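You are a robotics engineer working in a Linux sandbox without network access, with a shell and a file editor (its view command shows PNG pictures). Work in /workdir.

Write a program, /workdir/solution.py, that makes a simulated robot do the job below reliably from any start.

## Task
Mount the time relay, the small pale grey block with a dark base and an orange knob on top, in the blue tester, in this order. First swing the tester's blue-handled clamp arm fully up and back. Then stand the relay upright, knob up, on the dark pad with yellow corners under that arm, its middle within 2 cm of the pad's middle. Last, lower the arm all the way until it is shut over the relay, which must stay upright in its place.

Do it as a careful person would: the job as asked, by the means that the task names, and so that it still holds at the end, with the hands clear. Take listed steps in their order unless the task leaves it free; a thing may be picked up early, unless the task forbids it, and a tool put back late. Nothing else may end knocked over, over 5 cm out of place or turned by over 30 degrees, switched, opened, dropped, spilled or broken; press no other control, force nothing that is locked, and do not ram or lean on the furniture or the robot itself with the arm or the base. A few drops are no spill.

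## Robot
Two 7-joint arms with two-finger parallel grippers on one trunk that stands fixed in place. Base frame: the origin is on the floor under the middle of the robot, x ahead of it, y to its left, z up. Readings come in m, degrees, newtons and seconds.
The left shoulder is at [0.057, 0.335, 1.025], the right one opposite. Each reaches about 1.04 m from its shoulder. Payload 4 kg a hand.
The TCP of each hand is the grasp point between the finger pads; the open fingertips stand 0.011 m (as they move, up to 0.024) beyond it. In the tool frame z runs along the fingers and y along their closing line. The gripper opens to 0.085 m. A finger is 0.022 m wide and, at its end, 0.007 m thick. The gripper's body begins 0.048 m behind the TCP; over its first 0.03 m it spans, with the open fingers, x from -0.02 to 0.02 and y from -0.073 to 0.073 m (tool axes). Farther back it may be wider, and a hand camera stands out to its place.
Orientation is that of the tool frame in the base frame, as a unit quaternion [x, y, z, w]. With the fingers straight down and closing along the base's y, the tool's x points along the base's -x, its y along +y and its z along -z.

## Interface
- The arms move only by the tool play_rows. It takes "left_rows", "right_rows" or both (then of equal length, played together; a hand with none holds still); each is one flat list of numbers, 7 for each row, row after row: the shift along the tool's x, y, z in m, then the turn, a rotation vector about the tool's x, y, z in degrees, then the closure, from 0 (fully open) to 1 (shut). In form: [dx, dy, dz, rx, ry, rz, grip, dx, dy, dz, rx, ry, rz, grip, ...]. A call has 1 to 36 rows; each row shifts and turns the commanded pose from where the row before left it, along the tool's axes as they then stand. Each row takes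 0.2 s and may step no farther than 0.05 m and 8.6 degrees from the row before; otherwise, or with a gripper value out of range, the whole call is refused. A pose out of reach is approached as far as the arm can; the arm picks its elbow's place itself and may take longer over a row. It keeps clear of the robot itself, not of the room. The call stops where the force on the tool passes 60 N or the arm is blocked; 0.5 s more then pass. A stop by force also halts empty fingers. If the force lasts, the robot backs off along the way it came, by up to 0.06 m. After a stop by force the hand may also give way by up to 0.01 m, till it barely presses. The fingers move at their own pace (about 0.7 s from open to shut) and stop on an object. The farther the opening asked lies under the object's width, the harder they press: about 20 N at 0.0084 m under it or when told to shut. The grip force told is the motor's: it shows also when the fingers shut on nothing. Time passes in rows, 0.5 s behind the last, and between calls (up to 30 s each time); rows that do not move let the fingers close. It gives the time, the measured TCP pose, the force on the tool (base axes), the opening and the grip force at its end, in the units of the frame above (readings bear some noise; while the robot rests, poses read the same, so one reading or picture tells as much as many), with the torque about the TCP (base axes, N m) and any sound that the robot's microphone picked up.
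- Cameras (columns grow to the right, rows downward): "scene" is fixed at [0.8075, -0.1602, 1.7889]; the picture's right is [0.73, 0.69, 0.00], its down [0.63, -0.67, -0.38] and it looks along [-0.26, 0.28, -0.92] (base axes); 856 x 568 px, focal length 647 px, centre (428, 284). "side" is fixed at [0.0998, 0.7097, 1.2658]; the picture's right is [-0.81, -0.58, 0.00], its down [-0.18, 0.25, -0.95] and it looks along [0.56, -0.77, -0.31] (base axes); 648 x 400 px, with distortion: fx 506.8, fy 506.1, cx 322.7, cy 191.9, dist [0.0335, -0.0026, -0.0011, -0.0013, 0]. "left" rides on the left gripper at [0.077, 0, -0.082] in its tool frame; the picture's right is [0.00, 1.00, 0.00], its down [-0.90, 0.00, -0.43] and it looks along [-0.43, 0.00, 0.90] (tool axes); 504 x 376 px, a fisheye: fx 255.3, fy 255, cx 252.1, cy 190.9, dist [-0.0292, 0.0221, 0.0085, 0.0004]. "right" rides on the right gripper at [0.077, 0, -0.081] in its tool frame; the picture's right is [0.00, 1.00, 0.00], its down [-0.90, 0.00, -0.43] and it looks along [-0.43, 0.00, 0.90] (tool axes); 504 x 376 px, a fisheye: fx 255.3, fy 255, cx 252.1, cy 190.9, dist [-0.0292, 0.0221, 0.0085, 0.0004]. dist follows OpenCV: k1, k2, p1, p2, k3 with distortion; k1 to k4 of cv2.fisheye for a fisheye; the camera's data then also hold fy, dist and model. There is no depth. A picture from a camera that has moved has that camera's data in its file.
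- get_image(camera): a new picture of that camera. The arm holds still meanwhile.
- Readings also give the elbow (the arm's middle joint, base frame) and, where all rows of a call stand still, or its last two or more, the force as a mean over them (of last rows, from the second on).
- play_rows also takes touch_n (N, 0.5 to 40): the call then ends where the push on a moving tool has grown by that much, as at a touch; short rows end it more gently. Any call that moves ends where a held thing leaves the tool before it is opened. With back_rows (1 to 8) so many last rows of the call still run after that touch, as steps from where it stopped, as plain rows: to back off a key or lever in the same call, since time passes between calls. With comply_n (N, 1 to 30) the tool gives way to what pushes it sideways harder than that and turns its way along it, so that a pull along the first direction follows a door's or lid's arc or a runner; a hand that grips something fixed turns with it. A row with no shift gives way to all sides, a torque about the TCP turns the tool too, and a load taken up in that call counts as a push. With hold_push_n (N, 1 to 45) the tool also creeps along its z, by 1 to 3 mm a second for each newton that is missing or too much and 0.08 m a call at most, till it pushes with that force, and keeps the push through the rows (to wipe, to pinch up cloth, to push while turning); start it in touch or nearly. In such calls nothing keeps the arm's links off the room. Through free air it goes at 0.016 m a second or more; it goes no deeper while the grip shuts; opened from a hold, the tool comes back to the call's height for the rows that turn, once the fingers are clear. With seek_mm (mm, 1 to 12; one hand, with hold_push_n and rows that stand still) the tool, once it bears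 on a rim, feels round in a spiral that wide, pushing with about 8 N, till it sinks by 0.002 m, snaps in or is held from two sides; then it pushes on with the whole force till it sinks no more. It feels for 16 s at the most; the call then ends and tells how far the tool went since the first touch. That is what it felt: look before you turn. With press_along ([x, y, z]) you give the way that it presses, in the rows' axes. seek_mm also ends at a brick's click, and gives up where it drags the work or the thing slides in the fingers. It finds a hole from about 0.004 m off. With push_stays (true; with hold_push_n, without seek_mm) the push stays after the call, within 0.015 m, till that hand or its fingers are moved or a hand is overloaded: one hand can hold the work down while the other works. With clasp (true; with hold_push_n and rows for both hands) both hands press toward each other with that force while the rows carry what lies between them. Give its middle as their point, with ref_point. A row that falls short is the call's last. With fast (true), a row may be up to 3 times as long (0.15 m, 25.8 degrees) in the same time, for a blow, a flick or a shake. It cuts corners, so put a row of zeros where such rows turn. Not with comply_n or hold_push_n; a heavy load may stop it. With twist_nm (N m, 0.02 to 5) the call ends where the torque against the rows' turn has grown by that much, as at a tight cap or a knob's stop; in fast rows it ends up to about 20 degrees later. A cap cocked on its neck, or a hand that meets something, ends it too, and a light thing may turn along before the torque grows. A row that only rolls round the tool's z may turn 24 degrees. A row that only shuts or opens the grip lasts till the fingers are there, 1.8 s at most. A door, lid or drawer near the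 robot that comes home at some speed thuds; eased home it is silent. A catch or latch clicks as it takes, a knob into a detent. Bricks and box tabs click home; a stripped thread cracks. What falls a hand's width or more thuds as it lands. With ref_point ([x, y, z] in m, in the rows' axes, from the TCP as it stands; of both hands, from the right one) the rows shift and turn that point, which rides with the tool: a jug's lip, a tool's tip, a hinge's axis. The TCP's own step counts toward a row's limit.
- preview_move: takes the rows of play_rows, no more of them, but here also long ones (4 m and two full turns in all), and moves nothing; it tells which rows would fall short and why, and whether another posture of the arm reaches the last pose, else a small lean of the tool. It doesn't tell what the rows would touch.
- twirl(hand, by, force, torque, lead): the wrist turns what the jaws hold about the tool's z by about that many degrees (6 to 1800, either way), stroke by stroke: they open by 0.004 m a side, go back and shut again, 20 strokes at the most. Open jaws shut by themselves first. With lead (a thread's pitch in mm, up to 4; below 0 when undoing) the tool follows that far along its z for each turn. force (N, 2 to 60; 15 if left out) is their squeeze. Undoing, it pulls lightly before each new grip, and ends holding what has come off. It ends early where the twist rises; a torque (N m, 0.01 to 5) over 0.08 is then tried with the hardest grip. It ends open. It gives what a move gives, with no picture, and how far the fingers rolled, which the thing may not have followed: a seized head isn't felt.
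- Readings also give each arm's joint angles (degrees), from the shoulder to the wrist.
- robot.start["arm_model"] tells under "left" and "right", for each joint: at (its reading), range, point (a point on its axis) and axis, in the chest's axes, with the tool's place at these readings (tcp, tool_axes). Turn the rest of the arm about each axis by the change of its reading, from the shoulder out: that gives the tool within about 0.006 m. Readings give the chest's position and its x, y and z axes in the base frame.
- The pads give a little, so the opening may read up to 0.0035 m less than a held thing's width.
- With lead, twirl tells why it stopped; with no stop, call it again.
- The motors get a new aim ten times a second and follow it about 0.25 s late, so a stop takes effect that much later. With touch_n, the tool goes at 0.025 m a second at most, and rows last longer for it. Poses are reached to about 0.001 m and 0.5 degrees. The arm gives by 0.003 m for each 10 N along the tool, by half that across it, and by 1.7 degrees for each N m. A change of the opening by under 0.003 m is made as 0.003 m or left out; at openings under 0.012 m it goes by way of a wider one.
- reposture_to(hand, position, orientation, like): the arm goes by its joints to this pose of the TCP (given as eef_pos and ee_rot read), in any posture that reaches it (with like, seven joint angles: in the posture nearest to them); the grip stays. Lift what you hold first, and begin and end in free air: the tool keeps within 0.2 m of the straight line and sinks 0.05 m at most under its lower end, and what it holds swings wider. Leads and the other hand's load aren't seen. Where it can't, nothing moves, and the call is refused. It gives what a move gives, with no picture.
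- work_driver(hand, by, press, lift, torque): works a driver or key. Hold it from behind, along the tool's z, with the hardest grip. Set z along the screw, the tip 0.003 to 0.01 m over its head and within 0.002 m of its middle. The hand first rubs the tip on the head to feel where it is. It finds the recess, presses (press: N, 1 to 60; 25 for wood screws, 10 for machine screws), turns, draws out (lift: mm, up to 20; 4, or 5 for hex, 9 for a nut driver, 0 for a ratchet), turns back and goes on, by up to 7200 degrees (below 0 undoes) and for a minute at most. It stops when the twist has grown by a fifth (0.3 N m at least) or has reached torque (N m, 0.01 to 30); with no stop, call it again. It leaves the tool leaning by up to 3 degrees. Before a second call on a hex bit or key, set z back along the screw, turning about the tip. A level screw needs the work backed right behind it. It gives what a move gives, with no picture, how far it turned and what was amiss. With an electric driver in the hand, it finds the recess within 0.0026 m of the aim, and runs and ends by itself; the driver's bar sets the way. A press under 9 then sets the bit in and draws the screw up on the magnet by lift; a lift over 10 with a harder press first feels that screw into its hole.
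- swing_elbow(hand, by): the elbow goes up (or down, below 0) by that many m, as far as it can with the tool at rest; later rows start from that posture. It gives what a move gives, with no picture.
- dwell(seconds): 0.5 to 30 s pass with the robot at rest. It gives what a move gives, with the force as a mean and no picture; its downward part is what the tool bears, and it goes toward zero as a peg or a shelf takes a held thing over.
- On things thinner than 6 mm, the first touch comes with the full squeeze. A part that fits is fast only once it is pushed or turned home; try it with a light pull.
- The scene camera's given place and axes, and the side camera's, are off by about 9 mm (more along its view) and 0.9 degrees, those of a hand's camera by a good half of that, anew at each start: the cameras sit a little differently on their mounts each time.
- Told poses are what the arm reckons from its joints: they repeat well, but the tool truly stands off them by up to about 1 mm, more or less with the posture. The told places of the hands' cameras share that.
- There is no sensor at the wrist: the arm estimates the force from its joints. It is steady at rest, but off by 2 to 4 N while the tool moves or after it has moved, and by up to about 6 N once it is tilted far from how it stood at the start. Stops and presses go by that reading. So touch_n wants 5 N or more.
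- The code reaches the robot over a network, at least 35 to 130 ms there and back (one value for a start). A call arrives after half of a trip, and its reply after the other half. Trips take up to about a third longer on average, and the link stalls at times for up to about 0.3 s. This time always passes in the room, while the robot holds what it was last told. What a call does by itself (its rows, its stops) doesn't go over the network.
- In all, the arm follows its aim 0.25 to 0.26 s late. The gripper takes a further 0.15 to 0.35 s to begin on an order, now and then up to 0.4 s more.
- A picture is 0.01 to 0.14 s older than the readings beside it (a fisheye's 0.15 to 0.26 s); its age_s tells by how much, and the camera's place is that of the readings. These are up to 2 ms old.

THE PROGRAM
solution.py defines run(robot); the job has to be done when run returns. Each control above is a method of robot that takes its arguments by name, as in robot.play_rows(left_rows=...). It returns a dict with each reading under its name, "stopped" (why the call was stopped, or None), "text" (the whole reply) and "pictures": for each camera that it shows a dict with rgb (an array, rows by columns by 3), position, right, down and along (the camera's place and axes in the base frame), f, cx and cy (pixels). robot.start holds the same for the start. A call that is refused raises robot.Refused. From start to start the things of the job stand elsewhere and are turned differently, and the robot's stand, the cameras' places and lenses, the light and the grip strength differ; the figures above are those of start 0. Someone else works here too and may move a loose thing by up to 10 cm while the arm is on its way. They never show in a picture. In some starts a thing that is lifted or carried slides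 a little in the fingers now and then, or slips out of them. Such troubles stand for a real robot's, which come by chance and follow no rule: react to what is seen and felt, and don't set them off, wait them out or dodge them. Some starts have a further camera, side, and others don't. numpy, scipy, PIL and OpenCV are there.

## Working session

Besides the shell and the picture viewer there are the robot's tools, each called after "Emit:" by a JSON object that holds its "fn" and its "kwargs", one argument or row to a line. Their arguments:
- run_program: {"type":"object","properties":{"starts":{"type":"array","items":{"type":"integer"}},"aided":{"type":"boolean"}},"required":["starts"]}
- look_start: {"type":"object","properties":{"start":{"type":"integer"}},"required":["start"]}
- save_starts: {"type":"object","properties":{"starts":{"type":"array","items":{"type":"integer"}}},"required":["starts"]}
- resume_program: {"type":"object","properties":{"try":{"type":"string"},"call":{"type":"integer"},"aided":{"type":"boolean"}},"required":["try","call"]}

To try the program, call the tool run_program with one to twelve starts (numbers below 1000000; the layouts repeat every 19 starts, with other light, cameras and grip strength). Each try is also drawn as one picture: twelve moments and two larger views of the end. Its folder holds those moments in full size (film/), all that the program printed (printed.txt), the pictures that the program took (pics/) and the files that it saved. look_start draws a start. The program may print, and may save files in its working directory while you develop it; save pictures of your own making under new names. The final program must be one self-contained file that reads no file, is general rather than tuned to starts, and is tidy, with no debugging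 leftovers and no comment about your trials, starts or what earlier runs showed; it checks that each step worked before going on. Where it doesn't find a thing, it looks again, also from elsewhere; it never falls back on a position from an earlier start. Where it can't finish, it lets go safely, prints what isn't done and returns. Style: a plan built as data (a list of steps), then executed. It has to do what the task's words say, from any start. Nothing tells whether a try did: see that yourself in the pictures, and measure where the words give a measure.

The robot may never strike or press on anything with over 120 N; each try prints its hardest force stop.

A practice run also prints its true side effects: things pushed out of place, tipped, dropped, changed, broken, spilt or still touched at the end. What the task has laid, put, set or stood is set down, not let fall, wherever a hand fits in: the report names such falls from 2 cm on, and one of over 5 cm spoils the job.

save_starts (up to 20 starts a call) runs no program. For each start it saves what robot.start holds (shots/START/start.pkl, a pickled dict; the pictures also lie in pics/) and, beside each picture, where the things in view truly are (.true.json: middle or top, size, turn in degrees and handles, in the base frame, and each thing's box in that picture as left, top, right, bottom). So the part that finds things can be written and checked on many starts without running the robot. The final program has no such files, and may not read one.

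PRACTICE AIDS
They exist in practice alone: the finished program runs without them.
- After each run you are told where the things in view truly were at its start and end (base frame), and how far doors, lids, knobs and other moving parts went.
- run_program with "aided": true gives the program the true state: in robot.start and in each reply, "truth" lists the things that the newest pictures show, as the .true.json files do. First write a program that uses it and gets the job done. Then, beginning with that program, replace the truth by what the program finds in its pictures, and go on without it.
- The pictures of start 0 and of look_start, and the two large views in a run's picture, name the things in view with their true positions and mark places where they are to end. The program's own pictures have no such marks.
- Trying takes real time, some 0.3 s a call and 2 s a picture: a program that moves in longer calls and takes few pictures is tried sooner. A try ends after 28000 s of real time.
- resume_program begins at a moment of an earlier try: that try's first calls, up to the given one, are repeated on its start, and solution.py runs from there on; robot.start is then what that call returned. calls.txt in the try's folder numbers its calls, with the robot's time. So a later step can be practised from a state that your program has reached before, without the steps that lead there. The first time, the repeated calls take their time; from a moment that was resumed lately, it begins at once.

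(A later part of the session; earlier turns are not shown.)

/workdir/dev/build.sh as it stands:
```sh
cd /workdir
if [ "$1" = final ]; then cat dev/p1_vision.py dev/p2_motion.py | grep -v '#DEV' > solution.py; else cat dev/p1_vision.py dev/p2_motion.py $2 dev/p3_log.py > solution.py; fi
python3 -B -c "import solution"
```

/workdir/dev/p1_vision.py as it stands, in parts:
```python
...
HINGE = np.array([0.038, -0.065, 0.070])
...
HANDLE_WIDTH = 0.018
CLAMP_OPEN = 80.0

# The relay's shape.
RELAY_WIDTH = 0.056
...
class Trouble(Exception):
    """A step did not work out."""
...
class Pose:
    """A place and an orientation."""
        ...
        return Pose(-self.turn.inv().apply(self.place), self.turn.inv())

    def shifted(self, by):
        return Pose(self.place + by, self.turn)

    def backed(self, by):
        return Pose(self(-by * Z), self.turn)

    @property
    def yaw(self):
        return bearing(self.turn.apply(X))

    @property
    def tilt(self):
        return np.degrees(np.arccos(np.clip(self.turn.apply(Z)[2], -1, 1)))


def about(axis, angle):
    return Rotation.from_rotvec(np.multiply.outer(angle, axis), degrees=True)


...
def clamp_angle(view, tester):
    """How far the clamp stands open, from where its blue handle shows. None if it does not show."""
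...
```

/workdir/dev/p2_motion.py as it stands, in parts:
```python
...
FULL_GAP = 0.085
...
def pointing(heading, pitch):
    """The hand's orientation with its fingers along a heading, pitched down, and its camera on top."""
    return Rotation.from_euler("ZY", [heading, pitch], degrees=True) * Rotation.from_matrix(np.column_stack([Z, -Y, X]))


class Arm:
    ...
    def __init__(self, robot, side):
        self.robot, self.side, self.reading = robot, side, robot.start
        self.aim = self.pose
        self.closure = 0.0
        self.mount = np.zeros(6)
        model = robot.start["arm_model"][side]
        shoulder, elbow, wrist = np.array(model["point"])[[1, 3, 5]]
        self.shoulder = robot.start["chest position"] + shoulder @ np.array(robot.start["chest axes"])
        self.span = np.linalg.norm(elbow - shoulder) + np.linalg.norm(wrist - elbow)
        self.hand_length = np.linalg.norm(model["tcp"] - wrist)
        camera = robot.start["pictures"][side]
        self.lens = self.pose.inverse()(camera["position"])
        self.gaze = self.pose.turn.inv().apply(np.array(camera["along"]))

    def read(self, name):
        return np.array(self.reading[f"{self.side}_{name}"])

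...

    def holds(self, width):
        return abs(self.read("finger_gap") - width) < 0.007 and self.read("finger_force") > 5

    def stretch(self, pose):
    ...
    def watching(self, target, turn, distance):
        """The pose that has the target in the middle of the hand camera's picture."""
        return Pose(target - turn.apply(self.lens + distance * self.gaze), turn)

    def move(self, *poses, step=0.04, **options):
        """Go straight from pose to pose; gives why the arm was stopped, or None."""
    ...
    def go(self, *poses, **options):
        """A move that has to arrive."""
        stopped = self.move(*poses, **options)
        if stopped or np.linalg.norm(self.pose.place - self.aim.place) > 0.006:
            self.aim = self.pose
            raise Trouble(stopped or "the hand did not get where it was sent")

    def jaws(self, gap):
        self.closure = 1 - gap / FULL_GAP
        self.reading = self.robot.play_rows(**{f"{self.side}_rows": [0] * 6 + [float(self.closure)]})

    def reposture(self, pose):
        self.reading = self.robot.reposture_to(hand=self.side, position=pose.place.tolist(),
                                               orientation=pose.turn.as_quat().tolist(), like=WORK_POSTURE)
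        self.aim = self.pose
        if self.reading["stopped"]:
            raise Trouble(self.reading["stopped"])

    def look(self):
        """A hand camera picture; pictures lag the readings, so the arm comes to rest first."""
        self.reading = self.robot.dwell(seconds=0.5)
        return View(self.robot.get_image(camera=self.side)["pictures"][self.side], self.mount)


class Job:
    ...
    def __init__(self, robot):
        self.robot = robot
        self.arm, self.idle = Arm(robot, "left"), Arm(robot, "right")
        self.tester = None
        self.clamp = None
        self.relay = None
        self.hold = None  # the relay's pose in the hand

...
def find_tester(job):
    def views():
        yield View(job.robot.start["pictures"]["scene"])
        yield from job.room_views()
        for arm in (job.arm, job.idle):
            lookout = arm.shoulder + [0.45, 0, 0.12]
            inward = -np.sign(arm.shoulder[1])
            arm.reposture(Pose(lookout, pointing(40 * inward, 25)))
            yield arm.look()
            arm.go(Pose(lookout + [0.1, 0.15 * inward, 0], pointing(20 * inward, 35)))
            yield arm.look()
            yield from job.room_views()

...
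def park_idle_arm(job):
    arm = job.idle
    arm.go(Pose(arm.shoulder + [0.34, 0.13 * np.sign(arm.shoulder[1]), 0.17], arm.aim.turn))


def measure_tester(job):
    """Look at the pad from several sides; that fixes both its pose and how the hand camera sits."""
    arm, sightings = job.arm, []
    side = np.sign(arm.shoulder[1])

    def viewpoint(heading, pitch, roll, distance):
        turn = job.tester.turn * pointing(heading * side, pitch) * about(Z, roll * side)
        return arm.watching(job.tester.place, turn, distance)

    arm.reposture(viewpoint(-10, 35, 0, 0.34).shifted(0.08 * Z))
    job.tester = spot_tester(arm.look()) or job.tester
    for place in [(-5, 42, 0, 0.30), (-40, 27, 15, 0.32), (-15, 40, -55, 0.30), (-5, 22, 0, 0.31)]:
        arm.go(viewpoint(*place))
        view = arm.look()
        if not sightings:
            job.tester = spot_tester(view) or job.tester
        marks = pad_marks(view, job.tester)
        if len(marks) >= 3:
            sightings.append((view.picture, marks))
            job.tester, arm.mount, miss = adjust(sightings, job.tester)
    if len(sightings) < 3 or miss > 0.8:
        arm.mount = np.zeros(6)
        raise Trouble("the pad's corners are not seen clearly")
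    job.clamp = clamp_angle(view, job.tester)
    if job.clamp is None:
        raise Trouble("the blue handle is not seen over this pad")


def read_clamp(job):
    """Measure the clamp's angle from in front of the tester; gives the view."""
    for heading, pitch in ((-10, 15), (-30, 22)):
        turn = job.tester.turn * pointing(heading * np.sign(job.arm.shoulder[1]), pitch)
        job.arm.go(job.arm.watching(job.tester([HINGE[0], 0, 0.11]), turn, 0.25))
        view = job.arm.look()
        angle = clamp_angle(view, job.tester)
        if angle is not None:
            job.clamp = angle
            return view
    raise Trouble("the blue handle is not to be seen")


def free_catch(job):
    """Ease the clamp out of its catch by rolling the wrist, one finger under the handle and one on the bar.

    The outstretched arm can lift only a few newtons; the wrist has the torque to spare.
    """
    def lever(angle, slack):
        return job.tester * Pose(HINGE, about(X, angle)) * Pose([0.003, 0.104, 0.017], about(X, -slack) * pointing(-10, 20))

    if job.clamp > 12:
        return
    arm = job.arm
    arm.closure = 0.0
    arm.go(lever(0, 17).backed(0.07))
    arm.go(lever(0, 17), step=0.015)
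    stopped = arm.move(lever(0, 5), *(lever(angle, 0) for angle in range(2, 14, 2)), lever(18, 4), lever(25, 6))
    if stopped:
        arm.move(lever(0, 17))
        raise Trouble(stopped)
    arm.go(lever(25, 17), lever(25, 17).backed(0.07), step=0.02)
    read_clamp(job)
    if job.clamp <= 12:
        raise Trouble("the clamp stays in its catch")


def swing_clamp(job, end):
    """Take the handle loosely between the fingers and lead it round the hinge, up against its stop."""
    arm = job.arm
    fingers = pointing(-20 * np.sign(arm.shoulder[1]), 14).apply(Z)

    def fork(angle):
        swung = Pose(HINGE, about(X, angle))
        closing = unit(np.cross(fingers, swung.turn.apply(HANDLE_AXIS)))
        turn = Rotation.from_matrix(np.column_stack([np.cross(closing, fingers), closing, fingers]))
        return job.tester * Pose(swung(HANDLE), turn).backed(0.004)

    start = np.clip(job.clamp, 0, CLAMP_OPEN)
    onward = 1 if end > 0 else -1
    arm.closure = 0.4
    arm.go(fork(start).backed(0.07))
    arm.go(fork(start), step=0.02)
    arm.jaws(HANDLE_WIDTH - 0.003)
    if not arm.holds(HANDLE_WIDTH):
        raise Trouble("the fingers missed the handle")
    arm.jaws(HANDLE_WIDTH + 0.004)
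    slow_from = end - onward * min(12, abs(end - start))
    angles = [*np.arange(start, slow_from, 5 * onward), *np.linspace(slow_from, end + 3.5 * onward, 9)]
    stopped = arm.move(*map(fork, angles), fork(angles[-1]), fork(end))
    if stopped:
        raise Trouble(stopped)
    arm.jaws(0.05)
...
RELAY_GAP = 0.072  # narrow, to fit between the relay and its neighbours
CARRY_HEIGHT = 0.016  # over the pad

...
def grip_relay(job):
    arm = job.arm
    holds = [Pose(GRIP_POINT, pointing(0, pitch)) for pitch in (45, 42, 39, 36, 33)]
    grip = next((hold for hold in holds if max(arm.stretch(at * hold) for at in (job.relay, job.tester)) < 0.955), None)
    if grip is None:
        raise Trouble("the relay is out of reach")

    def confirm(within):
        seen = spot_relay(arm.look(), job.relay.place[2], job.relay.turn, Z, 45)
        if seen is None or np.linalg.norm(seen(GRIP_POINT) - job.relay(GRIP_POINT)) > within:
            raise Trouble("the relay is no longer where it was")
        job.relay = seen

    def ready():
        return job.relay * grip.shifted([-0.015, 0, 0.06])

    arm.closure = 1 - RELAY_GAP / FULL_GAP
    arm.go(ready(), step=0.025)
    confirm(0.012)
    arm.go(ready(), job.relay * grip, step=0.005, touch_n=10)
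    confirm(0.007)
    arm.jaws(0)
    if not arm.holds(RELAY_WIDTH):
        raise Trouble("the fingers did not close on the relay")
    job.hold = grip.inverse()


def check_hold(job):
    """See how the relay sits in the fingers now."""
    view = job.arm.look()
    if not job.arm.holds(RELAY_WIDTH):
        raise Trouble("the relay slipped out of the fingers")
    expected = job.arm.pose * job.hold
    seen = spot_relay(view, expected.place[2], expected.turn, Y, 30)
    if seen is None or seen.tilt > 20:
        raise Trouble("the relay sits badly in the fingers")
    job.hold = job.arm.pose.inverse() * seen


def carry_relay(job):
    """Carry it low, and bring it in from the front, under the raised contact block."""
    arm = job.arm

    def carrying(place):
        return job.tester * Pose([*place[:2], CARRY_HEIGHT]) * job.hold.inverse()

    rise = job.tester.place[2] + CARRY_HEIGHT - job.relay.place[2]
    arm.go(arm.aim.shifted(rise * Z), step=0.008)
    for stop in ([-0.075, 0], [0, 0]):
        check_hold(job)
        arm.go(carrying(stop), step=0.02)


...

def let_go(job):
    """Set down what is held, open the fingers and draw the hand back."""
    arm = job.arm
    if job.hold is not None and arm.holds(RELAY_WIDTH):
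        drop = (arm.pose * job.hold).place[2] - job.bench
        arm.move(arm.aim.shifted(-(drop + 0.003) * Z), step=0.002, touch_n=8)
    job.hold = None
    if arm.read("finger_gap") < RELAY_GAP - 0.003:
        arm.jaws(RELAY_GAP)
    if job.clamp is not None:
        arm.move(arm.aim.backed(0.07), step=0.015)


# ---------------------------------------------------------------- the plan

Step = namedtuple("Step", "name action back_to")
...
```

View /tmp/v.png

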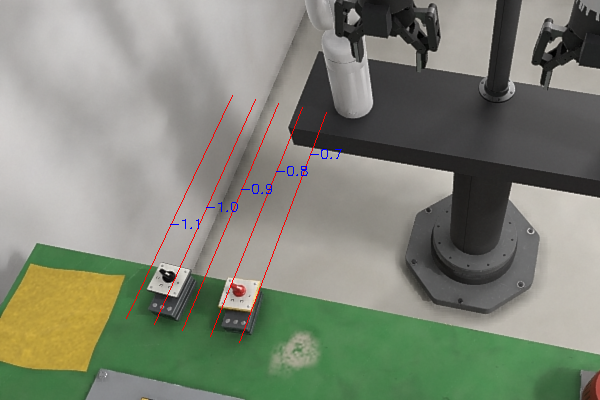

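```bash
cd /workdir; python3 - <<'EOF'
s=open('dev/p2_motion.py').read()
def rep(a,b):
    global s
    assert s.count(a)==1,(s.count(a),a)
    s=s.replace(a,b)
rep('''    def holds(self, width):
        return abs(self.read("finger_gap") - width) < 0.007 and self.read("finger_force") > 5
''','''    @property
    def squeezing(self):
        return self.read("finger_force") > 2

    def holds(self, width):
        return self.squeezing and abs(self.read("finger_gap") - width) < 0.005
''')
rep('''    arm, sightings = job.arm, []
''','''    arm, sightings, miss = job.arm, [], np.inf
''')
rep('''        self.clamp = None
''','''        self.clamp = None  # its angle; None if it may have moved since it was seen
''')
rep('''    """Measure the clamp's angle from in front of the tester; gives the view."""
    for heading, pitch in ((-10, 15), (-30, 22)):
        turn = job.tester.turn * pointing(heading * np.sign(job.arm.shoulder[1]), pitch)
        job.arm.go(job.arm.watching(job.tester([HINGE[0], 0, 0.11]), turn, 0.25))
        view = job.arm.look()
        angle = clamp_angle(view, job.tester)
        if angle is not None:
            job.clamp = angle
            return view
    raise Trouble("the blue handle is not to be seen")
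''','''    """The clamp's angle, measured anew from in front of the tester if it is not known."""
    for heading, pitch in ((-10, 15), (-30, 22)):
        if job.clamp is None:
            turn = job.tester.turn * pointing(heading * job.arm.outward, pitch)
            job.arm.go(job.arm.watching(job.tester([HINGE[0], 0, 0.11]), turn, 0.25))
            job.clamp = clamp_angle(job.arm.look(), job.tester)
    if job.clamp is None:
        raise Trouble("the blue handle is not to be seen")
    return job.clamp
''')
rep('''        self.span = np.linalg''','''        self.outward = np.sign(self.shoulder[1])
        self.span = np.linalg''')
rep('''            inward = -np.sign(arm.shoulder[1])
            arm.reposture(Pose(lookout, pointing(40 * inward, 25)))
''','''            arm.reposture(Pose(lookout, pointing(-40 * arm.outward, 25)))
''')
rep("[0.1, 0.15 * inward, 0], pointing(20 * inward, 35)","[0.1, -0.15 * arm.outward, 0], pointing(-20 * arm.outward, 35)")
rep("0.13 * np.sign(arm.shoulder[1])","0.13 * arm.outward")
rep("    side = np.sign(arm.shoulder[1])\n","")
rep("pointing(heading * side, pitch) * about(Z, roll * side)","pointing(heading * arm.outward, pitch) * about(Z, roll * arm.outward)")
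rep("pointing(-20 * np.sign(arm.shoulder[1]), 14)","pointing(-20 * arm.outward, 14)")
rep('''    if job.clamp > 12:
        return
''','''    if read_clamp(job) > CATCH_REACH:
        return
''')
rep('''    arm.go(lever(0, 17), step=0.015)
''','''    job.clamp = None
    arm.go(lever(0, 17), step=0.015)
''')
rep('''    read_clamp(job)
    if job.clamp <= 12:
''','''    if read_clamp(job) <= CATCH_REACH:
''')
rep("start = np.clip(job.clamp, 0, CLAMP_OPEN)","start = np.clip(read_clamp(job), 0, CLAMP_OPEN)")
rep('''    arm.go(fork(start), step=0.02)
    arm.jaws(HANDLE_WIDTH - 0.003)
''','''    job.clamp = None
    arm.go(fork(start), step=0.02)
    arm.jaws(HANDLE_WIDTH - 0.005)
''')
rep('''    read_clamp(job)
    if abs(job.clamp - end) > 2.5:
''','''    if abs(read_clamp(job) - end) > 2.5:
''')
rep('''    arm.jaws(0)
''','''    arm.jaws(RELAY_SQUEEZE)
''')
rep('''CARRY_HEIGHT = 0.016''','''RELAY_SQUEEZE = 0.044  # the full grip force, yet too wide to pinch the knob
CARRY_HEIGHT = 0.016''')
rep("expected.turn, Y, 30)","expected.turn, Y, 20)")
rep("arm.go(carrying(stop), step=0.02)","arm.go(carrying(stop), step=0.008)")
a=s.index("def let_go(job):"); b=s.index("# ---------------------------------------------------------------- the plan")
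s=s[:a]+'''def let_go(job):
    """Set down what is held, open the fingers and draw the hand back."""
    arm, hold, job.hold = job.arm, job.hold, None
    arm.aim = arm.pose
    if hold and arm.holds(RELAY_WIDTH):
        arm.move(arm.aim.shifted((job.bench - 0.003 - arm.aim(hold.place)[2]) * Z), step=0.002, touch_n=8)
    if arm.squeezing:
        arm.jaws(min(arm.read("finger_gap") + 0.016, FULL_GAP))
    if hold:
        arm.move(arm.aim.shifted(0.03 * Z), step=0.008)
    if job.tester and arm.aim.place[2] < job.bench + 0.26:
        arm.move(arm.aim.backed(0.07), step=0.015)


'''+s[b:]
open('dev/p2_motion.py','w').write(s)
s=open('dev/p1_vision.py').read()
rep("CLAMP_OPEN = 80.0\n","CLAMP_OPEN = 80.0\nCATCH_REACH = 12.0  # under this angle the catch draws the clamp shut\n")
open('dev/p1_vision.py','w').write(s)
EOF
bash dev/build.sh
```

```text
(no output)
```

Emit:
{"fn": "run_program", "kwargs": {
  "starts": [0,1,17,22,26,29,30,31,33,34,35,36],
  "aided": true
}}

```text
start 0: the program ran to its end; ended at 134 s after 94 calls; force stops 0; side effects: none; picture: runs/012_start0/film.png
truly, at the start (base frame, m): timer tester clamp middle [0.888, 0.053, 0.876], turned to -0.0 degrees (shut 0.0, open 80.0); grey time relay middle [0.574, 0.259, 0.82], turned -95.0 degrees; timer tester pad top [0.85, 0.04, 0.802], turned -90.0 degrees; grey time relay delay dial middle [0.559, 0.261, 0.861], turned to 0.0 degrees (shut 0.0, open 150.0); red voltage regulator knob middle [0.63, 0.42, 0.889], turned to 0.0 degrees (shut 0.0, open 270.0); yellow cam switch knob middle [0.628, -0.117, 0.856], turned to 0.0 degrees (shut 0.0, open 150.0); red voltage regulator middle [0.642, 0.421, 0.834], turned -86.0 degrees
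truly, at the end (base frame, m): timer tester clamp middle [0.888, 0.053, 0.877], turned to 0.0 degrees (shut 0.0, open 80.0); grey time relay middle [0.851, 0.041, 0.832], turned -90.0 degrees; timer tester pad top [0.85, 0.04, 0.802], turned -90.0 degrees; grey time relay delay dial middle [0.836, 0.041, 0.873], turned to 0.0 degrees (shut 0.0, open 150.0); yellow cam switch knob middle [0.628, -0.117, 0.856], turned to 0.0 degrees (shut 0.0, open 150.0); yellow cam switch middle [0.646, -0.116, 0.817], turned -86.0 degrees; black cam switch knob middle [0.628, -0.255, 0.856], turned to 0.0 degrees (shut 0.0, open 150.0); regulator tester clamp middle [0.919, 0.365, 0.995], turned to 80.0 degrees (shut 0.0, open 80.0); black cam switch middle [0.646, -0.256, 0.817], turned -93.0 degrees; red voltage regulator knob middle [0.63, 0.42, 0.889], turned to 0.0 degrees (shut 0.0, open 270.0)
truly, parts that move: timer tester clamp turns from 0 (shut) to 80 (open) degrees: -0 at the start, -0 to 80 on the way, 0 at the end; grey time relay delay dial turns from 0 (shut) to 150 (open) degrees: 0 at the start, 0 to 0 on the way, 0 at the end; red voltage regulator knob turns from 0 (shut) to 270 (open) degrees: 0 at the start, 0 to 0 on the way, 0 at the end; yellow cam switch knob turns from 0 (shut) to 150 (open) degrees: 0 at the start, 0 to 0 on the way, 0 at the end; black cam switch knob turns from 0 (shut) to 150 (open) degrees: 0 at the start, 0 to 0 on the way, 0 at the end; regulator tester clamp turns from 0 (shut) to 80 (open) degrees: 80 at the start, 80 to 80 on the way, 80 at the end; timer tester start button slides from 0 (shut) to 3 (open) mm: -0 at the start, -0 to -0 on the way, -0 at the end; timer tester power switch turns from 0 (shut) to 50 (open) degrees: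 -0 at the start, -0 to -0 on the way, -0 at the end
Could not carry the relay to the pad: stopped in row 10 (left hand): the held thing left the tool; the commanded pose is now the measured one
The relay stands on the pad and the clamp is shut.

start 1: the program ran to its end; ended at 120 s after 75 calls; force stops 0; side effects: none; picture: runs/012_start1/film.png
truly, at the start (base frame, m): timer tester clamp middle [0.938, -0.047, 0.876], turned to -0.0 degrees (shut 0.0, open 80.0); grey time relay middle [0.784, 0.157, 0.82], turned -95.0 degrees; timer tester pad top [0.9, -0.06, 0.802], turned -90.0 degrees
truly, at the end (base frame, m): timer tester clamp middle [0.938, -0.047, 0.877], turned to 0.0 degrees (shut 0.0, open 80.0); grey time relay middle [0.901, -0.06, 0.832], turned -90.0 degrees; timer tester pad top [0.9, -0.06, 0.802], turned -90.0 degrees; grey time relay delay dial middle [0.886, -0.06, 0.873], turned to 0.0 degrees (shut 0.0, open 150.0); regulator tester clamp middle [0.969, 0.265, 0.995], turned to 80.0 degrees (shut 0.0, open 80.0); yellow cam switch knob middle [0.629, -0.381, 0.856], turned to 0.0 degrees (shut 0.0, open 150.0); yellow cam switch middle [0.647, -0.38, 0.817], turned -86.0 degrees; red voltage regulator knob middle [0.68, 0.32, 0.889], turned to 0.0 degrees (shut 0.0, open 270.0); grey resistance box ones dial middle [0.676, 0.519, 0.856], turned to 0.0 degrees (shut 0.0, open 270.0)
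truly, parts that move: timer tester clamp turns from 0 (shut) to 80 (open) degrees: -0 at the start, -0 to 80 on the way, 0 at the end; red voltage regulator knob turns from 0 (shut) to 270 (open) degrees: 0 at the start, 0 to 0 on the way, 0 at the end; grey resistance box ones dial turns from 0 (shut) to 270 (open) degrees: 0 at the start, 0 to 0 on the way, 0 at the end; grey time relay delay dial turns from 0 (shut) to 150 (open) degrees: 0 at the start, 0 to 0 on the way, 0 at the end; yellow cam switch knob turns from 0 (shut) to 150 (open) degrees: 0 at the start, 0 to 0 on the way, 0 at the end; regulator tester clamp turns from 0 (shut) to 80 (open) degrees: 80 at the start, 80 to 80 on the way, 80 at the end; timer tester start button slides from 0 (shut) to 3 (open) mm: -0 at the start, -0 to -0 on the way, -0 at the end; timer tester power switch turns from 0 (shut) to 50 (open) degrees: -0 at the start, -0 to -0 on the way, -0 at the end
The relay stands on the pad and the clamp is shut.

start 17: the program ran to its end; ended at 114 s after 77 calls; force stops 0; side effects: none; picture: runs/012_start17/film.png
truly, at the start (base frame, m): timer tester clamp middle [0.938, 0.004, 0.876], turned to -0.0 degrees (shut 0.0, open 80.0); grey time relay middle [0.659, 0.266, 0.82], turned -95.0 degrees; timer tester pad top [0.9, -0.01, 0.802], turned -90.0 degrees; grey time relay delay dial middle [0.644, 0.268, 0.861], turned to 0.0 degrees (shut 0.0, open 150.0); red voltage regulator knob middle [0.68, 0.37, 0.889], turned to 0.0 degrees (shut 0.0, open 270.0); red voltage regulator middle [0.692, 0.371, 0.834], turned -86.0 degrees; yellow cam switch knob middle [0.73, -0.331, 0.856], turned to 0.0 degrees (shut 0.0, open 150.0)
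truly, at the end (base frame, m): timer tester clamp middle [0.938, 0.004, 0.877], turned to 0.0 degrees (shut 0.0, open 80.0); grey time relay middle [0.901, -0.011, 0.832], turned -90.0 degrees; timer tester pad top [0.9, -0.01, 0.802], turned -90.0 degrees; grey time relay delay dial middle [0.886, -0.011, 0.873], turned to 0.0 degrees (shut 0.0, open 150.0); regulator tester clamp middle [0.969, 0.316, 0.995], turned to 80.0 degrees (shut 0.0, open 80.0); yellow cam switch knob middle [0.73, -0.331, 0.856], turned to 0.0 degrees (shut 0.0, open 150.0); yellow cam switch middle [0.748, -0.33, 0.817], turned -86.0 degrees; red voltage regulator knob middle [0.68, 0.37, 0.889], turned to 0.0 degrees (shut 0.0, open 270.0)
truly, parts that move: timer tester clamp turns from 0 (shut) to 80 (open) degrees: -0 at the start, -0 to 80 on the way, 0 at the end; grey time relay delay dial turns from 0 (shut) to 150 (open) degrees: 0 at the start, 0 to 0 on the way, 0 at the end; red voltage regulator knob turns from 0 (shut) to 270 (open) degrees: 0 at the start, 0 to 0 on the way, 0 at the end; yellow cam switch knob turns from 0 (shut) to 150 (open) degrees: 0 at the start, 0 to 0 on the way, 0 at the end; regulator tester clamp turns from 0 (shut) to 80 (open) degrees: 80 at the start, 80 to 80 on the way, 80 at the end; timer tester start button slides from 0 (shut) to 3 (open) mm: -0 at the start, -0 to -0 on the way, -0 at the end; timer tester power switch turns from 0 (shut) to 50 (open) degrees: -0 at the start, -0 to -0 on the way, -0 at the end; regulator tester power switch turns from 0 (shut) to 50 (open) degrees: -0 at the start, -0 to -0 on the way, -0 at the end
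The relay stands on the pad and the clamp is shut.

start 22: the program ran to its end; ended at 115 s after 76 calls; force stops 0; side effects: none; picture: runs/012_start22/film.png
truly, at the start (base frame, m): timer tester clamp middle [0.938, 0.053, 0.876], turned to -0.0 degrees (shut 0.0, open 80.0); grey time relay middle [0.716, -0.044, 0.82], turned -95.0 degrees; timer tester pad top [0.9, 0.04, 0.802], turned -90.0 degrees; grey time relay delay dial middle [0.701, -0.042, 0.861], turned to 0.0 degrees (shut 0.0, open 150.0); yellow cam switch knob middle [0.729, -0.281, 0.856], turned to 0.0 degrees (shut 0.0, open 150.0); red voltage regulator knob middle [0.68, 0.42, 0.889], turned to 0.0 degrees (shut 0.0, open 270.0)
truly, at the end (base frame, m): timer tester clamp middle [0.938, 0.053, 0.877], turned to 0.0 degrees (shut 0.0, open 80.0); grey time relay middle [0.902, 0.039, 0.832], turned -91.0 degrees; timer tester pad top [0.9, 0.04, 0.802], turned -90.0 degrees; grey time relay delay dial middle [0.887, 0.039, 0.873], turned to 0.0 degrees (shut 0.0, open 150.0); regulator tester clamp middle [0.969, 0.365, 0.995], turned to 80.0 degrees (shut 0.0, open 80.0); yellow cam switch knob middle [0.729, -0.281, 0.856], turned to 0.0 degrees (shut 0.0, open 150.0); yellow cam switch middle [0.747, -0.28, 0.817], turned -86.0 degrees; red voltage regulator knob middle [0.68, 0.42, 0.889], turned to 0.0 degrees (shut 0.0, open 270.0)
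truly, parts that move: timer tester clamp turns from 0 (shut) to 80 (open) degrees: -0 at the start, -0 to 80 on the way, 0 at the end; grey time relay delay dial turns from 0 (shut) to 150 (open) degrees: 0 at the start, 0 to 0 on the way, 0 at the end; yellow cam switch knob turns from 0 (shut) to 150 (open) degrees: 0 at the start, 0 to 0 on the way, 0 at the end; red voltage regulator knob turns from 0 (shut) to 270 (open) degrees: 0 at the start, 0 to 0 on the way, 0 at the end; regulator tester clamp turns from 0 (shut) to 80 (open) degrees: 80 at the start, 80 to 80 on the way, 80 at the end; timer tester start button slides from 0 (shut) to 3 (open) mm: -0 at the start, -0 to -0 on the way, -0 at the end; timer tester power switch turns from 0 (shut) to 50 (open) degrees: -0 at the start, -0 to -0 on the way, -0 at the end; regulator tester power switch turns from 0 (shut) to 50 (open) degrees: -0 at the start, -0 to -0 on the way, -0 at the end
The relay stands on the pad and the clamp is shut.

start 26: the program ran to its end; ended at 122 s after 76 calls; force stops 0; side effects: none; picture: runs/012_start26/film.png
truly, at the start (base frame, m): timer tester clamp middle [0.838, 0.004, 0.876], turned to -0.0 degrees (shut 0.0, open 80.0); grey time relay middle [0.619, 0.098, 0.82], turned -95.0 degrees; timer tester pad top [0.8, -0.01, 0.802], turned -90.0 degrees; red voltage regulator knob middle [0.58, 0.37, 0.889], turned to 0.0 degrees (shut 0.0, open 270.0); yellow cam switch knob middle [0.578, -0.2, 0.856], turned to 0.0 degrees (shut 0.0, open 150.0); grey time relay delay dial middle [0.604, 0.1, 0.861], turned to 0.0 degrees (shut 0.0, open 150.0); black cam switch knob middle [0.578, -0.338, 0.856], turned to 0.0 degrees (shut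 0.0, open 150.0); red voltage regulator middle [0.592, 0.371, 0.834], turned -86.0 degrees; yellow cam switch middle [0.596, -0.199, 0.817], turned -86.0 degrees; black cam switch middle [0.596, -0.339, 0.817], turned -93.0 degrees
truly, at the end (base frame, m): timer tester clamp middle [0.838, 0.004, 0.877], turned to 0.0 degrees (shut 0.0, open 80.0); grey time relay middle [0.804, -0.01, 0.832], turned -90.0 degrees; timer tester pad top [0.8, -0.01, 0.802], turned -90.0 degrees; grey time relay delay dial middle [0.789, -0.01, 0.873], turned to 0.0 degrees (shut 0.0, open 150.0); yellow cam switch knob middle [0.578, -0.2, 0.856], turned to 0.0 degrees (shut 0.0, open 150.0); yellow cam switch middle [0.596, -0.199, 0.817], turned -86.0 degrees; regulator tester clamp middle [0.869, 0.316, 0.995], turned to 80.0 degrees (shut 0.0, open 80.0); black cam switch knob middle [0.578, -0.338, 0.856], turned to 0.0 degrees (shut 0.0, open 150.0); black cam switch middle [0.596, -0.339, 0.817], turned -93.0 degrees; red voltage regulator knob middle [0.58, 0.37, 0.889], turned to 0.0 degrees (shut 0.0, open 270.0)
truly, parts that move: timer tester clamp turns from 0 (shut) to 80 (open) degrees: -0 at the start, -0 to 80 on the way, 0 at the end; red voltage regulator knob turns from 0 (shut) to 270 (open) degrees: 0 at the start, 0 to 0 on the way, 0 at the end; yellow cam switch knob turns from 0 (shut) to 150 (open) degrees: 0 at the start, 0 to 0 on the way, 0 at the end; grey time relay delay dial turns from 0 (shut) to 150 (open) degrees: 0 at the start, 0 to 0 on the way, 0 at the end; black cam switch knob turns from 0 (shut) to 150 (open) degrees: 0 at the start, 0 to 0 on the way, 0 at the end; regulator tester clamp turns from 0 (shut) to 80 (open) degrees: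 80 at the start, 80 to 80 on the way, 80 at the end; timer tester start button slides from 0 (shut) to 3 (open) mm: -0 at the start, -0 to -0 on the way, -0 at the end; timer tester power switch turns from 0 (shut) to 50 (open) degrees: -0 at the start, -0 to -0 on the way, -0 at the end
The relay stands on the pad and the clamp is shut.

start 29: the program ran to its end; ended at 130 s after 90 calls; force stops 0; side effects: none; picture: runs/012_start29/film.png
truly, at the start (base frame, m): timer tester clamp middle [0.838, 0.004, 0.876], turned to -0.0 degrees (shut 0.0, open 80.0); grey time relay middle [0.585, 0.049, 0.82], turned -95.0 degrees; timer tester pad top [0.8, -0.01, 0.802], turned -90.0 degrees; yellow cam switch knob middle [0.578, -0.23, 0.856], turned to 0.0 degrees (shut 0.0, open 150.0); black cam switch knob middle [0.578, -0.368, 0.856], turned to 0.0 degrees (shut 0.0, open 150.0); yellow cam switch middle [0.596, -0.229, 0.817], turned -86.0 degrees; black cam switch middle [0.596, -0.369, 0.817], turned -93.0 degrees; grey time relay delay dial middle [0.57, 0.051, 0.861], turned to 0.0 degrees (shut 0.0, open 150.0)
truly, at the end (base frame, m): timer tester clamp middle [0.838, 0.004, 0.877], turned to 0.0 degrees (shut 0.0, open 80.0); grey time relay middle [0.802, -0.011, 0.832], turned -90.0 degrees; timer tester pad top [0.8, -0.01, 0.802], turned -90.0 degrees; grey time relay delay dial middle [0.787, -0.011, 0.873], turned to 0.0 degrees (shut 0.0, open 150.0); yellow cam switch knob middle [0.578, -0.23, 0.856], turned to 0.0 degrees (shut 0.0, open 150.0); yellow cam switch middle [0.596, -0.229, 0.817], turned -86.0 degrees; regulator tester clamp middle [0.869, 0.316, 0.995], turned to 80.0 degrees (shut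 0.0, open 80.0); black cam switch knob middle [0.578, -0.368, 0.856], turned to 0.0 degrees (shut 0.0, open 150.0); red voltage regulator knob middle [0.58, 0.37, 0.889], turned to 0.0 degrees (shut 0.0, open 270.0); black cam switch middle [0.596, -0.369, 0.817], turned -93.0 degrees
truly, parts that move: timer tester clamp turns from 0 (shut) to 80 (open) degrees: -0 at the start, -0 to 80 on the way, 0 at the end; yellow cam switch knob turns from 0 (shut) to 150 (open) degrees: 0 at the start, 0 to 0 on the way, 0 at the end; black cam switch knob turns from 0 (shut) to 150 (open) degrees: 0 at the start, 0 to 0 on the way, 0 at the end; grey time relay delay dial turns from 0 (shut) to 150 (open) degrees: 0 at the start, 0 to 0 on the way, 0 at the end; regulator tester clamp turns from 0 (shut) to 80 (open) degrees: 80 at the start, 80 to 80 on the way, 80 at the end; red voltage regulator knob turns from 0 (shut) to 270 (open) degrees: 0 at the start, 0 to 0 on the way, 0 at the end; timer tester start button slides from 0 (shut) to 3 (open) mm: -0 at the start, -0 to -0 on the way, -0 at the end; timer tester power switch turns from 0 (shut) to 50 (open) degrees: -0 at the start, -0 to -0 on the way, -0 at the end
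Could not find the relay: the hand did not get where it was sent
Could not grip the relay: the relay is no longer where it was
The relay stands on the pad and the clamp is shut.

start 30: the program ran to its end; ended at 117 s after 76 calls; force stops 0; side effects: none; picture: runs/012_start30/film.png
truly, at the start (base frame, m): timer tester clamp middle [0.838, 0.003, 0.876], turned to -0.0 degrees (shut 0.0, open 80.0); grey time relay middle [0.605, -0.067, 0.82], turned -95.0 degrees; timer tester pad top [0.8, -0.01, 0.802], turned -90.0 degrees; grey time relay delay dial middle [0.59, -0.065, 0.861], turned to 0.0 degrees (shut 0.0, open 150.0); red voltage regulator knob middle [0.58, 0.37, 0.889], turned to 0.0 degrees (shut 0.0, open 270.0)
truly, at the end (base frame, m): timer tester clamp middle [0.838, 0.003, 0.877], turned to 0.0 degrees (shut 0.0, open 80.0); grey time relay middle [0.802, -0.011, 0.832], turned -90.0 degrees; timer tester pad top [0.8, -0.01, 0.802], turned -90.0 degrees; grey time relay delay dial middle [0.787, -0.011, 0.873], turned to 0.0 degrees (shut 0.0, open 150.0); regulator tester clamp middle [0.869, 0.315, 0.995], turned to 80.0 degrees (shut 0.0, open 80.0); yellow cam switch knob middle [0.609, -0.331, 0.856], turned to 0.0 degrees (shut 0.0, open 150.0); black cam switch knob middle [0.609, -0.469, 0.856], turned to 0.0 degrees (shut 0.0, open 150.0); yellow cam switch middle [0.627, -0.33, 0.817], turned -86.0 degrees; red voltage regulator knob middle [0.58, 0.37, 0.889], turned to 0.0 degrees (shut 0.0, open 270.0); black cam switch middle [0.627, -0.47, 0.817], turned -93.0 degrees
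truly, parts that move: timer tester clamp turns from 0 (shut) to 80 (open) degrees: -0 at the start, -0 to 80 on the way, 0 at the end; grey time relay delay dial turns from 0 (shut) to 150 (open) degrees: 0 at the start, 0 to 0 on the way, 0 at the end; red voltage regulator knob turns from 0 (shut) to 270 (open) degrees: 0 at the start, 0 to 0 on the way, 0 at the end; black cam switch knob turns from 0 (shut) to 150 (open) degrees: 0 at the start, 0 to 0 on the way, 0 at the end; yellow cam switch knob turns from 0 (shut) to 150 (open) degrees: 0 at the start, 0 to 0 on the way, 0 at the end; regulator tester clamp turns from 0 (shut) to 80 (open) degrees: 80 at the start, 80 to 80 on the way, 80 at the end; timer tester start button slides from 0 (shut) to 3 (open) mm: -0 at the start, -0 to -0 on the way, -0 at the end; timer tester power switch turns from 0 (shut) to 50 (open) degrees: -0 at the start, -0 to -0 on the way, -0 at the end
The relay stands on the pad and the clamp is shut.

start 31: the program ran to its end; ended at 117 s after 76 calls; force stops 0; side effects: none; picture: runs/012_start31/film.png
truly, at the start (base frame, m): timer tester clamp middle [0.888, 0.003, 0.876], turned to -0.0 degrees (shut 0.0, open 80.0); grey time relay middle [0.717, 0.126, 0.82], turned -95.0 degrees; timer tester pad top [0.85, -0.01, 0.802], turned -90.0 degrees; yellow cam switch knob middle [0.628, -0.267, 0.856], turned to 0.0 degrees (shut 0.0, open 150.0)
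truly, at the end (base frame, m): timer tester clamp middle [0.888, 0.003, 0.877], turned to 0.0 degrees (shut 0.0, open 80.0); grey time relay middle [0.85, -0.012, 0.832], turned -87.0 degrees; timer tester pad top [0.85, -0.01, 0.802], turned -90.0 degrees; grey time relay delay dial middle [0.835, -0.013, 0.873], turned to 0.0 degrees (shut 0.0, open 150.0); yellow cam switch knob middle [0.628, -0.267, 0.856], turned to 0.0 degrees (shut 0.0, open 150.0); yellow cam switch middle [0.646, -0.266, 0.817], turned -86.0 degrees; regulator tester clamp middle [0.919, 0.315, 0.995], turned to 80.0 degrees (shut 0.0, open 80.0); black cam switch knob middle [0.628, -0.405, 0.856], turned to 0.0 degrees (shut 0.0, open 150.0); red voltage regulator knob middle [0.63, 0.37, 0.889], turned to 0.0 degrees (shut 0.0, open 270.0)
truly, parts that move: timer tester clamp turns from 0 (shut) to 80 (open) degrees: -0 at the start, -0 to 80 on the way, 0 at the end; yellow cam switch knob turns from 0 (shut) to 150 (open) degrees: 0 at the start, 0 to 0 on the way, 0 at the end; black cam switch knob turns from 0 (shut) to 150 (open) degrees: 0 at the start, 0 to 0 on the way, 0 at the end; grey time relay delay dial turns from 0 (shut) to 150 (open) degrees: 0 at the start, 0 to 0 on the way, 0 at the end; regulator tester clamp turns from 0 (shut) to 80 (open) degrees: 80 at the start, 80 to 80 on the way, 80 at the end; red voltage regulator knob turns from 0 (shut) to 270 (open) degrees: 0 at the start, 0 to 0 on the way, 0 at the end; timer tester start button slides from 0 (shut) to 3 (open) mm: -0 at the start, -0 to -0 on the way, -0 at the end; timer tester power switch turns from 0 (shut) to 50 (open) degrees: -0 at the start, -0 to -0 on the way, -0 at the end
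The relay stands on the pad and the clamp is shut.

start 33: the program ran to its end; ended at 140 s after 94 calls; force stops 0; side effects: none; picture: runs/012_start33/film.png
truly, at the start (base frame, m): timer tester clamp middle [0.888, 0.053, 0.876], turned to -0.0 degrees (shut 0.0, open 80.0); grey time relay middle [0.635, 0.28, 0.82], turned -95.0 degrees; timer tester pad top [0.85, 0.04, 0.802], turned -90.0 degrees; grey time relay delay dial middle [0.62, 0.282, 0.861], turned to 0.0 degrees (shut 0.0, open 150.0); red voltage regulator knob middle [0.63, 0.42, 0.889], turned to 0.0 degrees (shut 0.0, open 270.0); red voltage regulator middle [0.642, 0.421, 0.834], turned -86.0 degrees; yellow cam switch knob middle [0.628, -0.25, 0.856], turned to 0.0 degrees (shut 0.0, open 150.0)
truly, at the end (base frame, m): timer tester clamp middle [0.888, 0.053, 0.877], turned to 0.0 degrees (shut 0.0, open 80.0); grey time relay middle [0.851, 0.039, 0.832], turned -90.0 degrees; timer tester pad top [0.85, 0.04, 0.802], turned -90.0 degrees; grey time relay delay dial middle [0.836, 0.039, 0.873], turned to 0.0 degrees (shut 0.0, open 150.0); yellow cam switch knob middle [0.628, -0.25, 0.856], turned to 0.0 degrees (shut 0.0, open 150.0); regulator tester clamp middle [0.919, 0.365, 0.995], turned to 80.0 degrees (shut 0.0, open 80.0); yellow cam switch middle [0.646, -0.249, 0.817], turned -86.0 degrees; black cam switch knob middle [0.628, -0.388, 0.856], turned to 0.0 degrees (shut 0.0, open 150.0); red voltage regulator knob middle [0.63, 0.42, 0.889], turned to 0.0 degrees (shut 0.0, open 270.0)
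truly, parts that move: timer tester clamp turns from 0 (shut) to 80 (open) degrees: -0 at the start, -0 to 80 on the way, 0 at the end; grey time relay delay dial turns from 0 (shut) to 150 (open) degrees: 0 at the start, 0 to 0 on the way, 0 at the end; red voltage regulator knob turns from 0 (shut) to 270 (open) degrees: 0 at the start, 0 to 0 on the way, 0 at the end; yellow cam switch knob turns from 0 (shut) to 150 (open) degrees: 0 at the start, 0 to 0 on the way, 0 at the end; black cam switch knob turns from 0 (shut) to 150 (open) degrees: 0 at the start, 0 to 0 on the way, 0 at the end; regulator tester clamp turns from 0 (shut) to 80 (open) degrees: 80 at the start, 80 to 80 on the way, 80 at the end; timer tester start button slides from 0 (shut) to 3 (open) mm: -0 at the start, -0 to -0 on the way, -0 at the end; timer tester power switch turns from 0 (shut) to 50 (open) degrees: -0 at the start, -0 to -0 on the way, -0 at the end
Could not carry the relay to the pad: stopped in row 10 (left hand): the held thing left the tool; the commanded pose is now the measured one
The relay stands on the pad and the clamp is shut.

start 34: the program ran to its end; ended at 112 s after 80 calls; force stops 0; side effects: none; picture: runs/012_start34/film.png
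truly, at the start (base frame, m): timer tester clamp middle [0.838, 0.003, 0.876], turned to -0.0 degrees (shut 0.0, open 80.0); grey time relay middle [0.595, -0.001, 0.82], turned -95.0 degrees; timer tester pad top [0.8, -0.01, 0.802], turned -90.0 degrees; grey time relay delay dial middle [0.58, 0.001, 0.861], turned to 0.0 degrees (shut 0.0, open 150.0); red voltage regulator knob middle [0.58, 0.37, 0.889], turned to 0.0 degrees (shut 0.0, open 270.0); red voltage regulator middle [0.592, 0.371, 0.834], turned -86.0 degrees; yellow cam switch knob middle [0.578, -0.302, 0.856], turned to 0.0 degrees (shut 0.0, open 150.0)
truly, at the end (base frame, m): timer tester clamp middle [0.838, 0.003, 0.877], turned to 0.0 degrees (shut 0.0, open 80.0); grey time relay middle [0.801, -0.009, 0.832], turned -90.0 degrees; timer tester pad top [0.8, -0.01, 0.802], turned -90.0 degrees; grey time relay delay dial middle [0.786, -0.009, 0.873], turned to 0.0 degrees (shut 0.0, open 150.0); yellow cam switch knob middle [0.578, -0.302, 0.856], turned to 0.0 degrees (shut 0.0, open 150.0); black cam switch knob middle [0.578, -0.44, 0.856], turned to 0.0 degrees (shut 0.0, open 150.0); regulator tester clamp middle [0.869, 0.315, 0.995], turned to 80.0 degrees (shut 0.0, open 80.0); yellow cam switch middle [0.596, -0.301, 0.817], turned -86.0 degrees; black cam switch middle [0.596, -0.441, 0.817], turned -93.0 degrees; red voltage regulator knob middle [0.58, 0.37, 0.889], turned to 0.0 degrees (shut 0.0, open 270.0)
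truly, parts that move: timer tester clamp turns from 0 (shut) to 80 (open) degrees: -0 at the start, -0 to 80 on the way, 0 at the end; grey time relay delay dial turns from 0 (shut) to 150 (open) degrees: 0 at the start, 0 to 0 on the way, 0 at the end; red voltage regulator knob turns from 0 (shut) to 270 (open) degrees: 0 at the start, 0 to 0 on the way, 0 at the end; yellow cam switch knob turns from 0 (shut) to 150 (open) degrees: 0 at the start, 0 to 0 on the way, 0 at the end; black cam switch knob turns from 0 (shut) to 150 (open) degrees: 0 at the start, 0 to 0 on the way, 0 at the end; regulator tester clamp turns from 0 (shut) to 80 (open) degrees: 80 at the start, 80 to 80 on the way, 80 at the end; timer tester start button slides from 0 (shut) to 3 (open) mm: -0 at the start, -0 to -0 on the way, -0 at the end; timer tester power switch turns from 0 (shut) to 50 (open) degrees: -0 at the start, -0 to -0 on the way, -0 at the end
The relay stands on the pad and the clamp is shut.

start 35: the program ran to its end; ended at 116 s after 85 calls; force stops 0; side effects: none; picture: runs/012_start35/film.png
truly, at the start (base frame, m): timer tester clamp middle [0.838, -0.047, 0.876], turned to -0.0 degrees (shut 0.0, open 80.0); grey time relay middle [0.529, 0.062, 0.82], turned -95.0 degrees; timer tester pad top [0.8, -0.06, 0.802], turned -90.0 degrees; red voltage regulator knob middle [0.58, 0.32, 0.889], turned to 0.0 degrees (shut 0.0, open 270.0); grey time relay delay dial middle [0.514, 0.064, 0.861], turned to 0.0 degrees (shut 0.0, open 150.0); yellow cam switch knob middle [0.548, -0.381, 0.856], turned to 0.0 degrees (shut 0.0, open 150.0); red voltage regulator middle [0.592, 0.321, 0.834], turned -86.0 degrees; yellow cam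 switch middle [0.566, -0.38, 0.817], turned -86.0 degrees
truly, at the end (base frame, m): timer tester clamp middle [0.838, -0.047, 0.877], turned to 0.0 degrees (shut 0.0, open 80.0); grey time relay middle [0.802, -0.062, 0.832], turned -90.0 degrees; timer tester pad top [0.8, -0.06, 0.802], turned -90.0 degrees; grey time relay delay dial middle [0.787, -0.062, 0.873], turned to 0.0 degrees (shut 0.0, open 150.0); red voltage regulator knob middle [0.58, 0.32, 0.889], turned to 0.0 degrees (shut 0.0, open 270.0); regulator tester clamp middle [0.869, 0.265, 0.995], turned to 80.0 degrees (shut 0.0, open 80.0); grey resistance box ones dial middle [0.576, 0.52, 0.856], turned to 0.0 degrees (shut 0.0, open 270.0); grey resistance box tens dial middle [0.579, 0.573, 0.856], turned to 210.0 degrees (shut 0.0, open 270.0); yellow cam switch knob middle [0.548, -0.381, 0.856], turned to 0.0 degrees (shut 0.0, open 150.0); grey resistance box hundreds dial middle [0.582, 0.627, 0.856], turned to 120.0 degrees (shut 0.0, open 270.0); yellow cam switch middle [0.566, -0.38, 0.817], turned -86.0 degrees; red voltage regulator middle [0.592, 0.321, 0.834], turned -86.0 degrees; grey resistance box thousands dial middle [0.584, 0.681, 0.856], turned to 0.0 degrees (shut 0.0, open 270.0); grey resistance box middle [0.59, 0.6, 0.822], turned -93.0 degrees
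truly, parts that move: timer tester clamp turns from 0 (shut) to 80 (open) degrees: -0 at the start, -0 to 80 on the way, 0 at the end; red voltage regulator knob turns from 0 (shut) to 270 (open) degrees: 0 at the start, 0 to 0 on the way, 0 at the end; grey time relay delay dial turns from 0 (shut) to 150 (open) degrees: 0 at the start, 0 to 0 on the way, 0 at the end; yellow cam switch knob turns from 0 (shut) to 150 (open) degrees: 0 at the start, 0 to 0 on the way, 0 at the end; grey resistance box ones dial turns from 0 (shut) to 270 (open) degrees: 0 at the start, 0 to 0 on the way, 0 at the end; grey resistance box tens dial turns from 0 (shut) to 270 (open) degrees: 210 at the start, 210 to 210 on the way, 210 at the end; grey resistance box hundreds dial turns from 0 (shut) to 270 (open) degrees: 120 at the start, 120 to 120 on the way, 120 at the end; grey resistance box thousands dial turns from 0 (shut) to 270 (open) degrees: 0 at the start, 0 to 0 on the way, 0 at the end
Could not grip the relay: the relay is no longer where it was
The relay stands on the pad and the clamp is shut.

start 36: the program ran to its end; ended at 123 s after 77 calls; force stops 0; side effects: none; picture: runs/012_start36/film.png
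truly, at the start (base frame, m): timer tester clamp middle [0.938, 0.003, 0.876], turned to -0.0 degrees (shut 0.0, open 80.0); grey time relay middle [0.659, 0.266, 0.82], turned -95.0 degrees; timer tester pad top [0.9, -0.01, 0.802], turned -90.0 degrees; grey time relay delay dial middle [0.644, 0.268, 0.861], turned to 0.0 degrees (shut 0.0, open 150.0); red voltage regulator knob middle [0.68, 0.37, 0.889], turned to 0.0 degrees (shut 0.0, open 270.0); red voltage regulator middle [0.692, 0.371, 0.834], turned -86.0 degrees
truly, at the end (base frame, m): timer tester clamp middle [0.938, 0.003, 0.877], turned to 0.0 degrees (shut 0.0, open 80.0); grey time relay middle [0.901, -0.01, 0.832], turned -90.0 degrees; timer tester pad top [0.9, -0.01, 0.802], turned -90.0 degrees; grey time relay delay dial middle [0.886, -0.01, 0.873], turned to 0.0 degrees (shut 0.0, open 150.0); regulator tester clamp middle [0.969, 0.315, 0.995], turned to 80.0 degrees (shut 0.0, open 80.0); yellow cam switch knob middle [0.73, -0.331, 0.856], turned to 0.0 degrees (shut 0.0, open 150.0); yellow cam switch middle [0.748, -0.33, 0.817], turned -86.0 degrees; red voltage regulator knob middle [0.68, 0.37, 0.889], turned to 0.0 degrees (shut 0.0, open 270.0)
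truly, parts that move: timer tester clamp turns from 0 (shut) to 80 (open) degrees: -0 at the start, -0 to 80 on the way, 0 at the end; grey time relay delay dial turns from 0 (shut) to 150 (open) degrees: 0 at the start, 0 to 0 on the way, 0 at the end; red voltage regulator knob turns from 0 (shut) to 270 (open) degrees: 0 at the start, 0 to 0 on the way, 0 at the end; regulator tester clamp turns from 0 (shut) to 80 (open) degrees: 80 at the start, 80 to 80 on the way, 80 at the end; yellow cam switch knob turns from 0 (shut) to 150 (open) degrees: 0 at the start, 0 to 0 on the way, 0 at the end; timer tester start button slides from 0 (shut) to 3 (open) mm: -0 at the start, -0 to -0 on the way, -0 at the end; timer tester power switch turns from 0 (shut) to 50 (open) degrees: -0 at the start, -0 to -0 on the way, -0 at the end; regulator tester power switch turns from 0 (shut) to 50 (open) degrees: -0 at the start, -0 to -0 on the way, -0 at the end
The relay stands on the pad and the clamp is shut.
```

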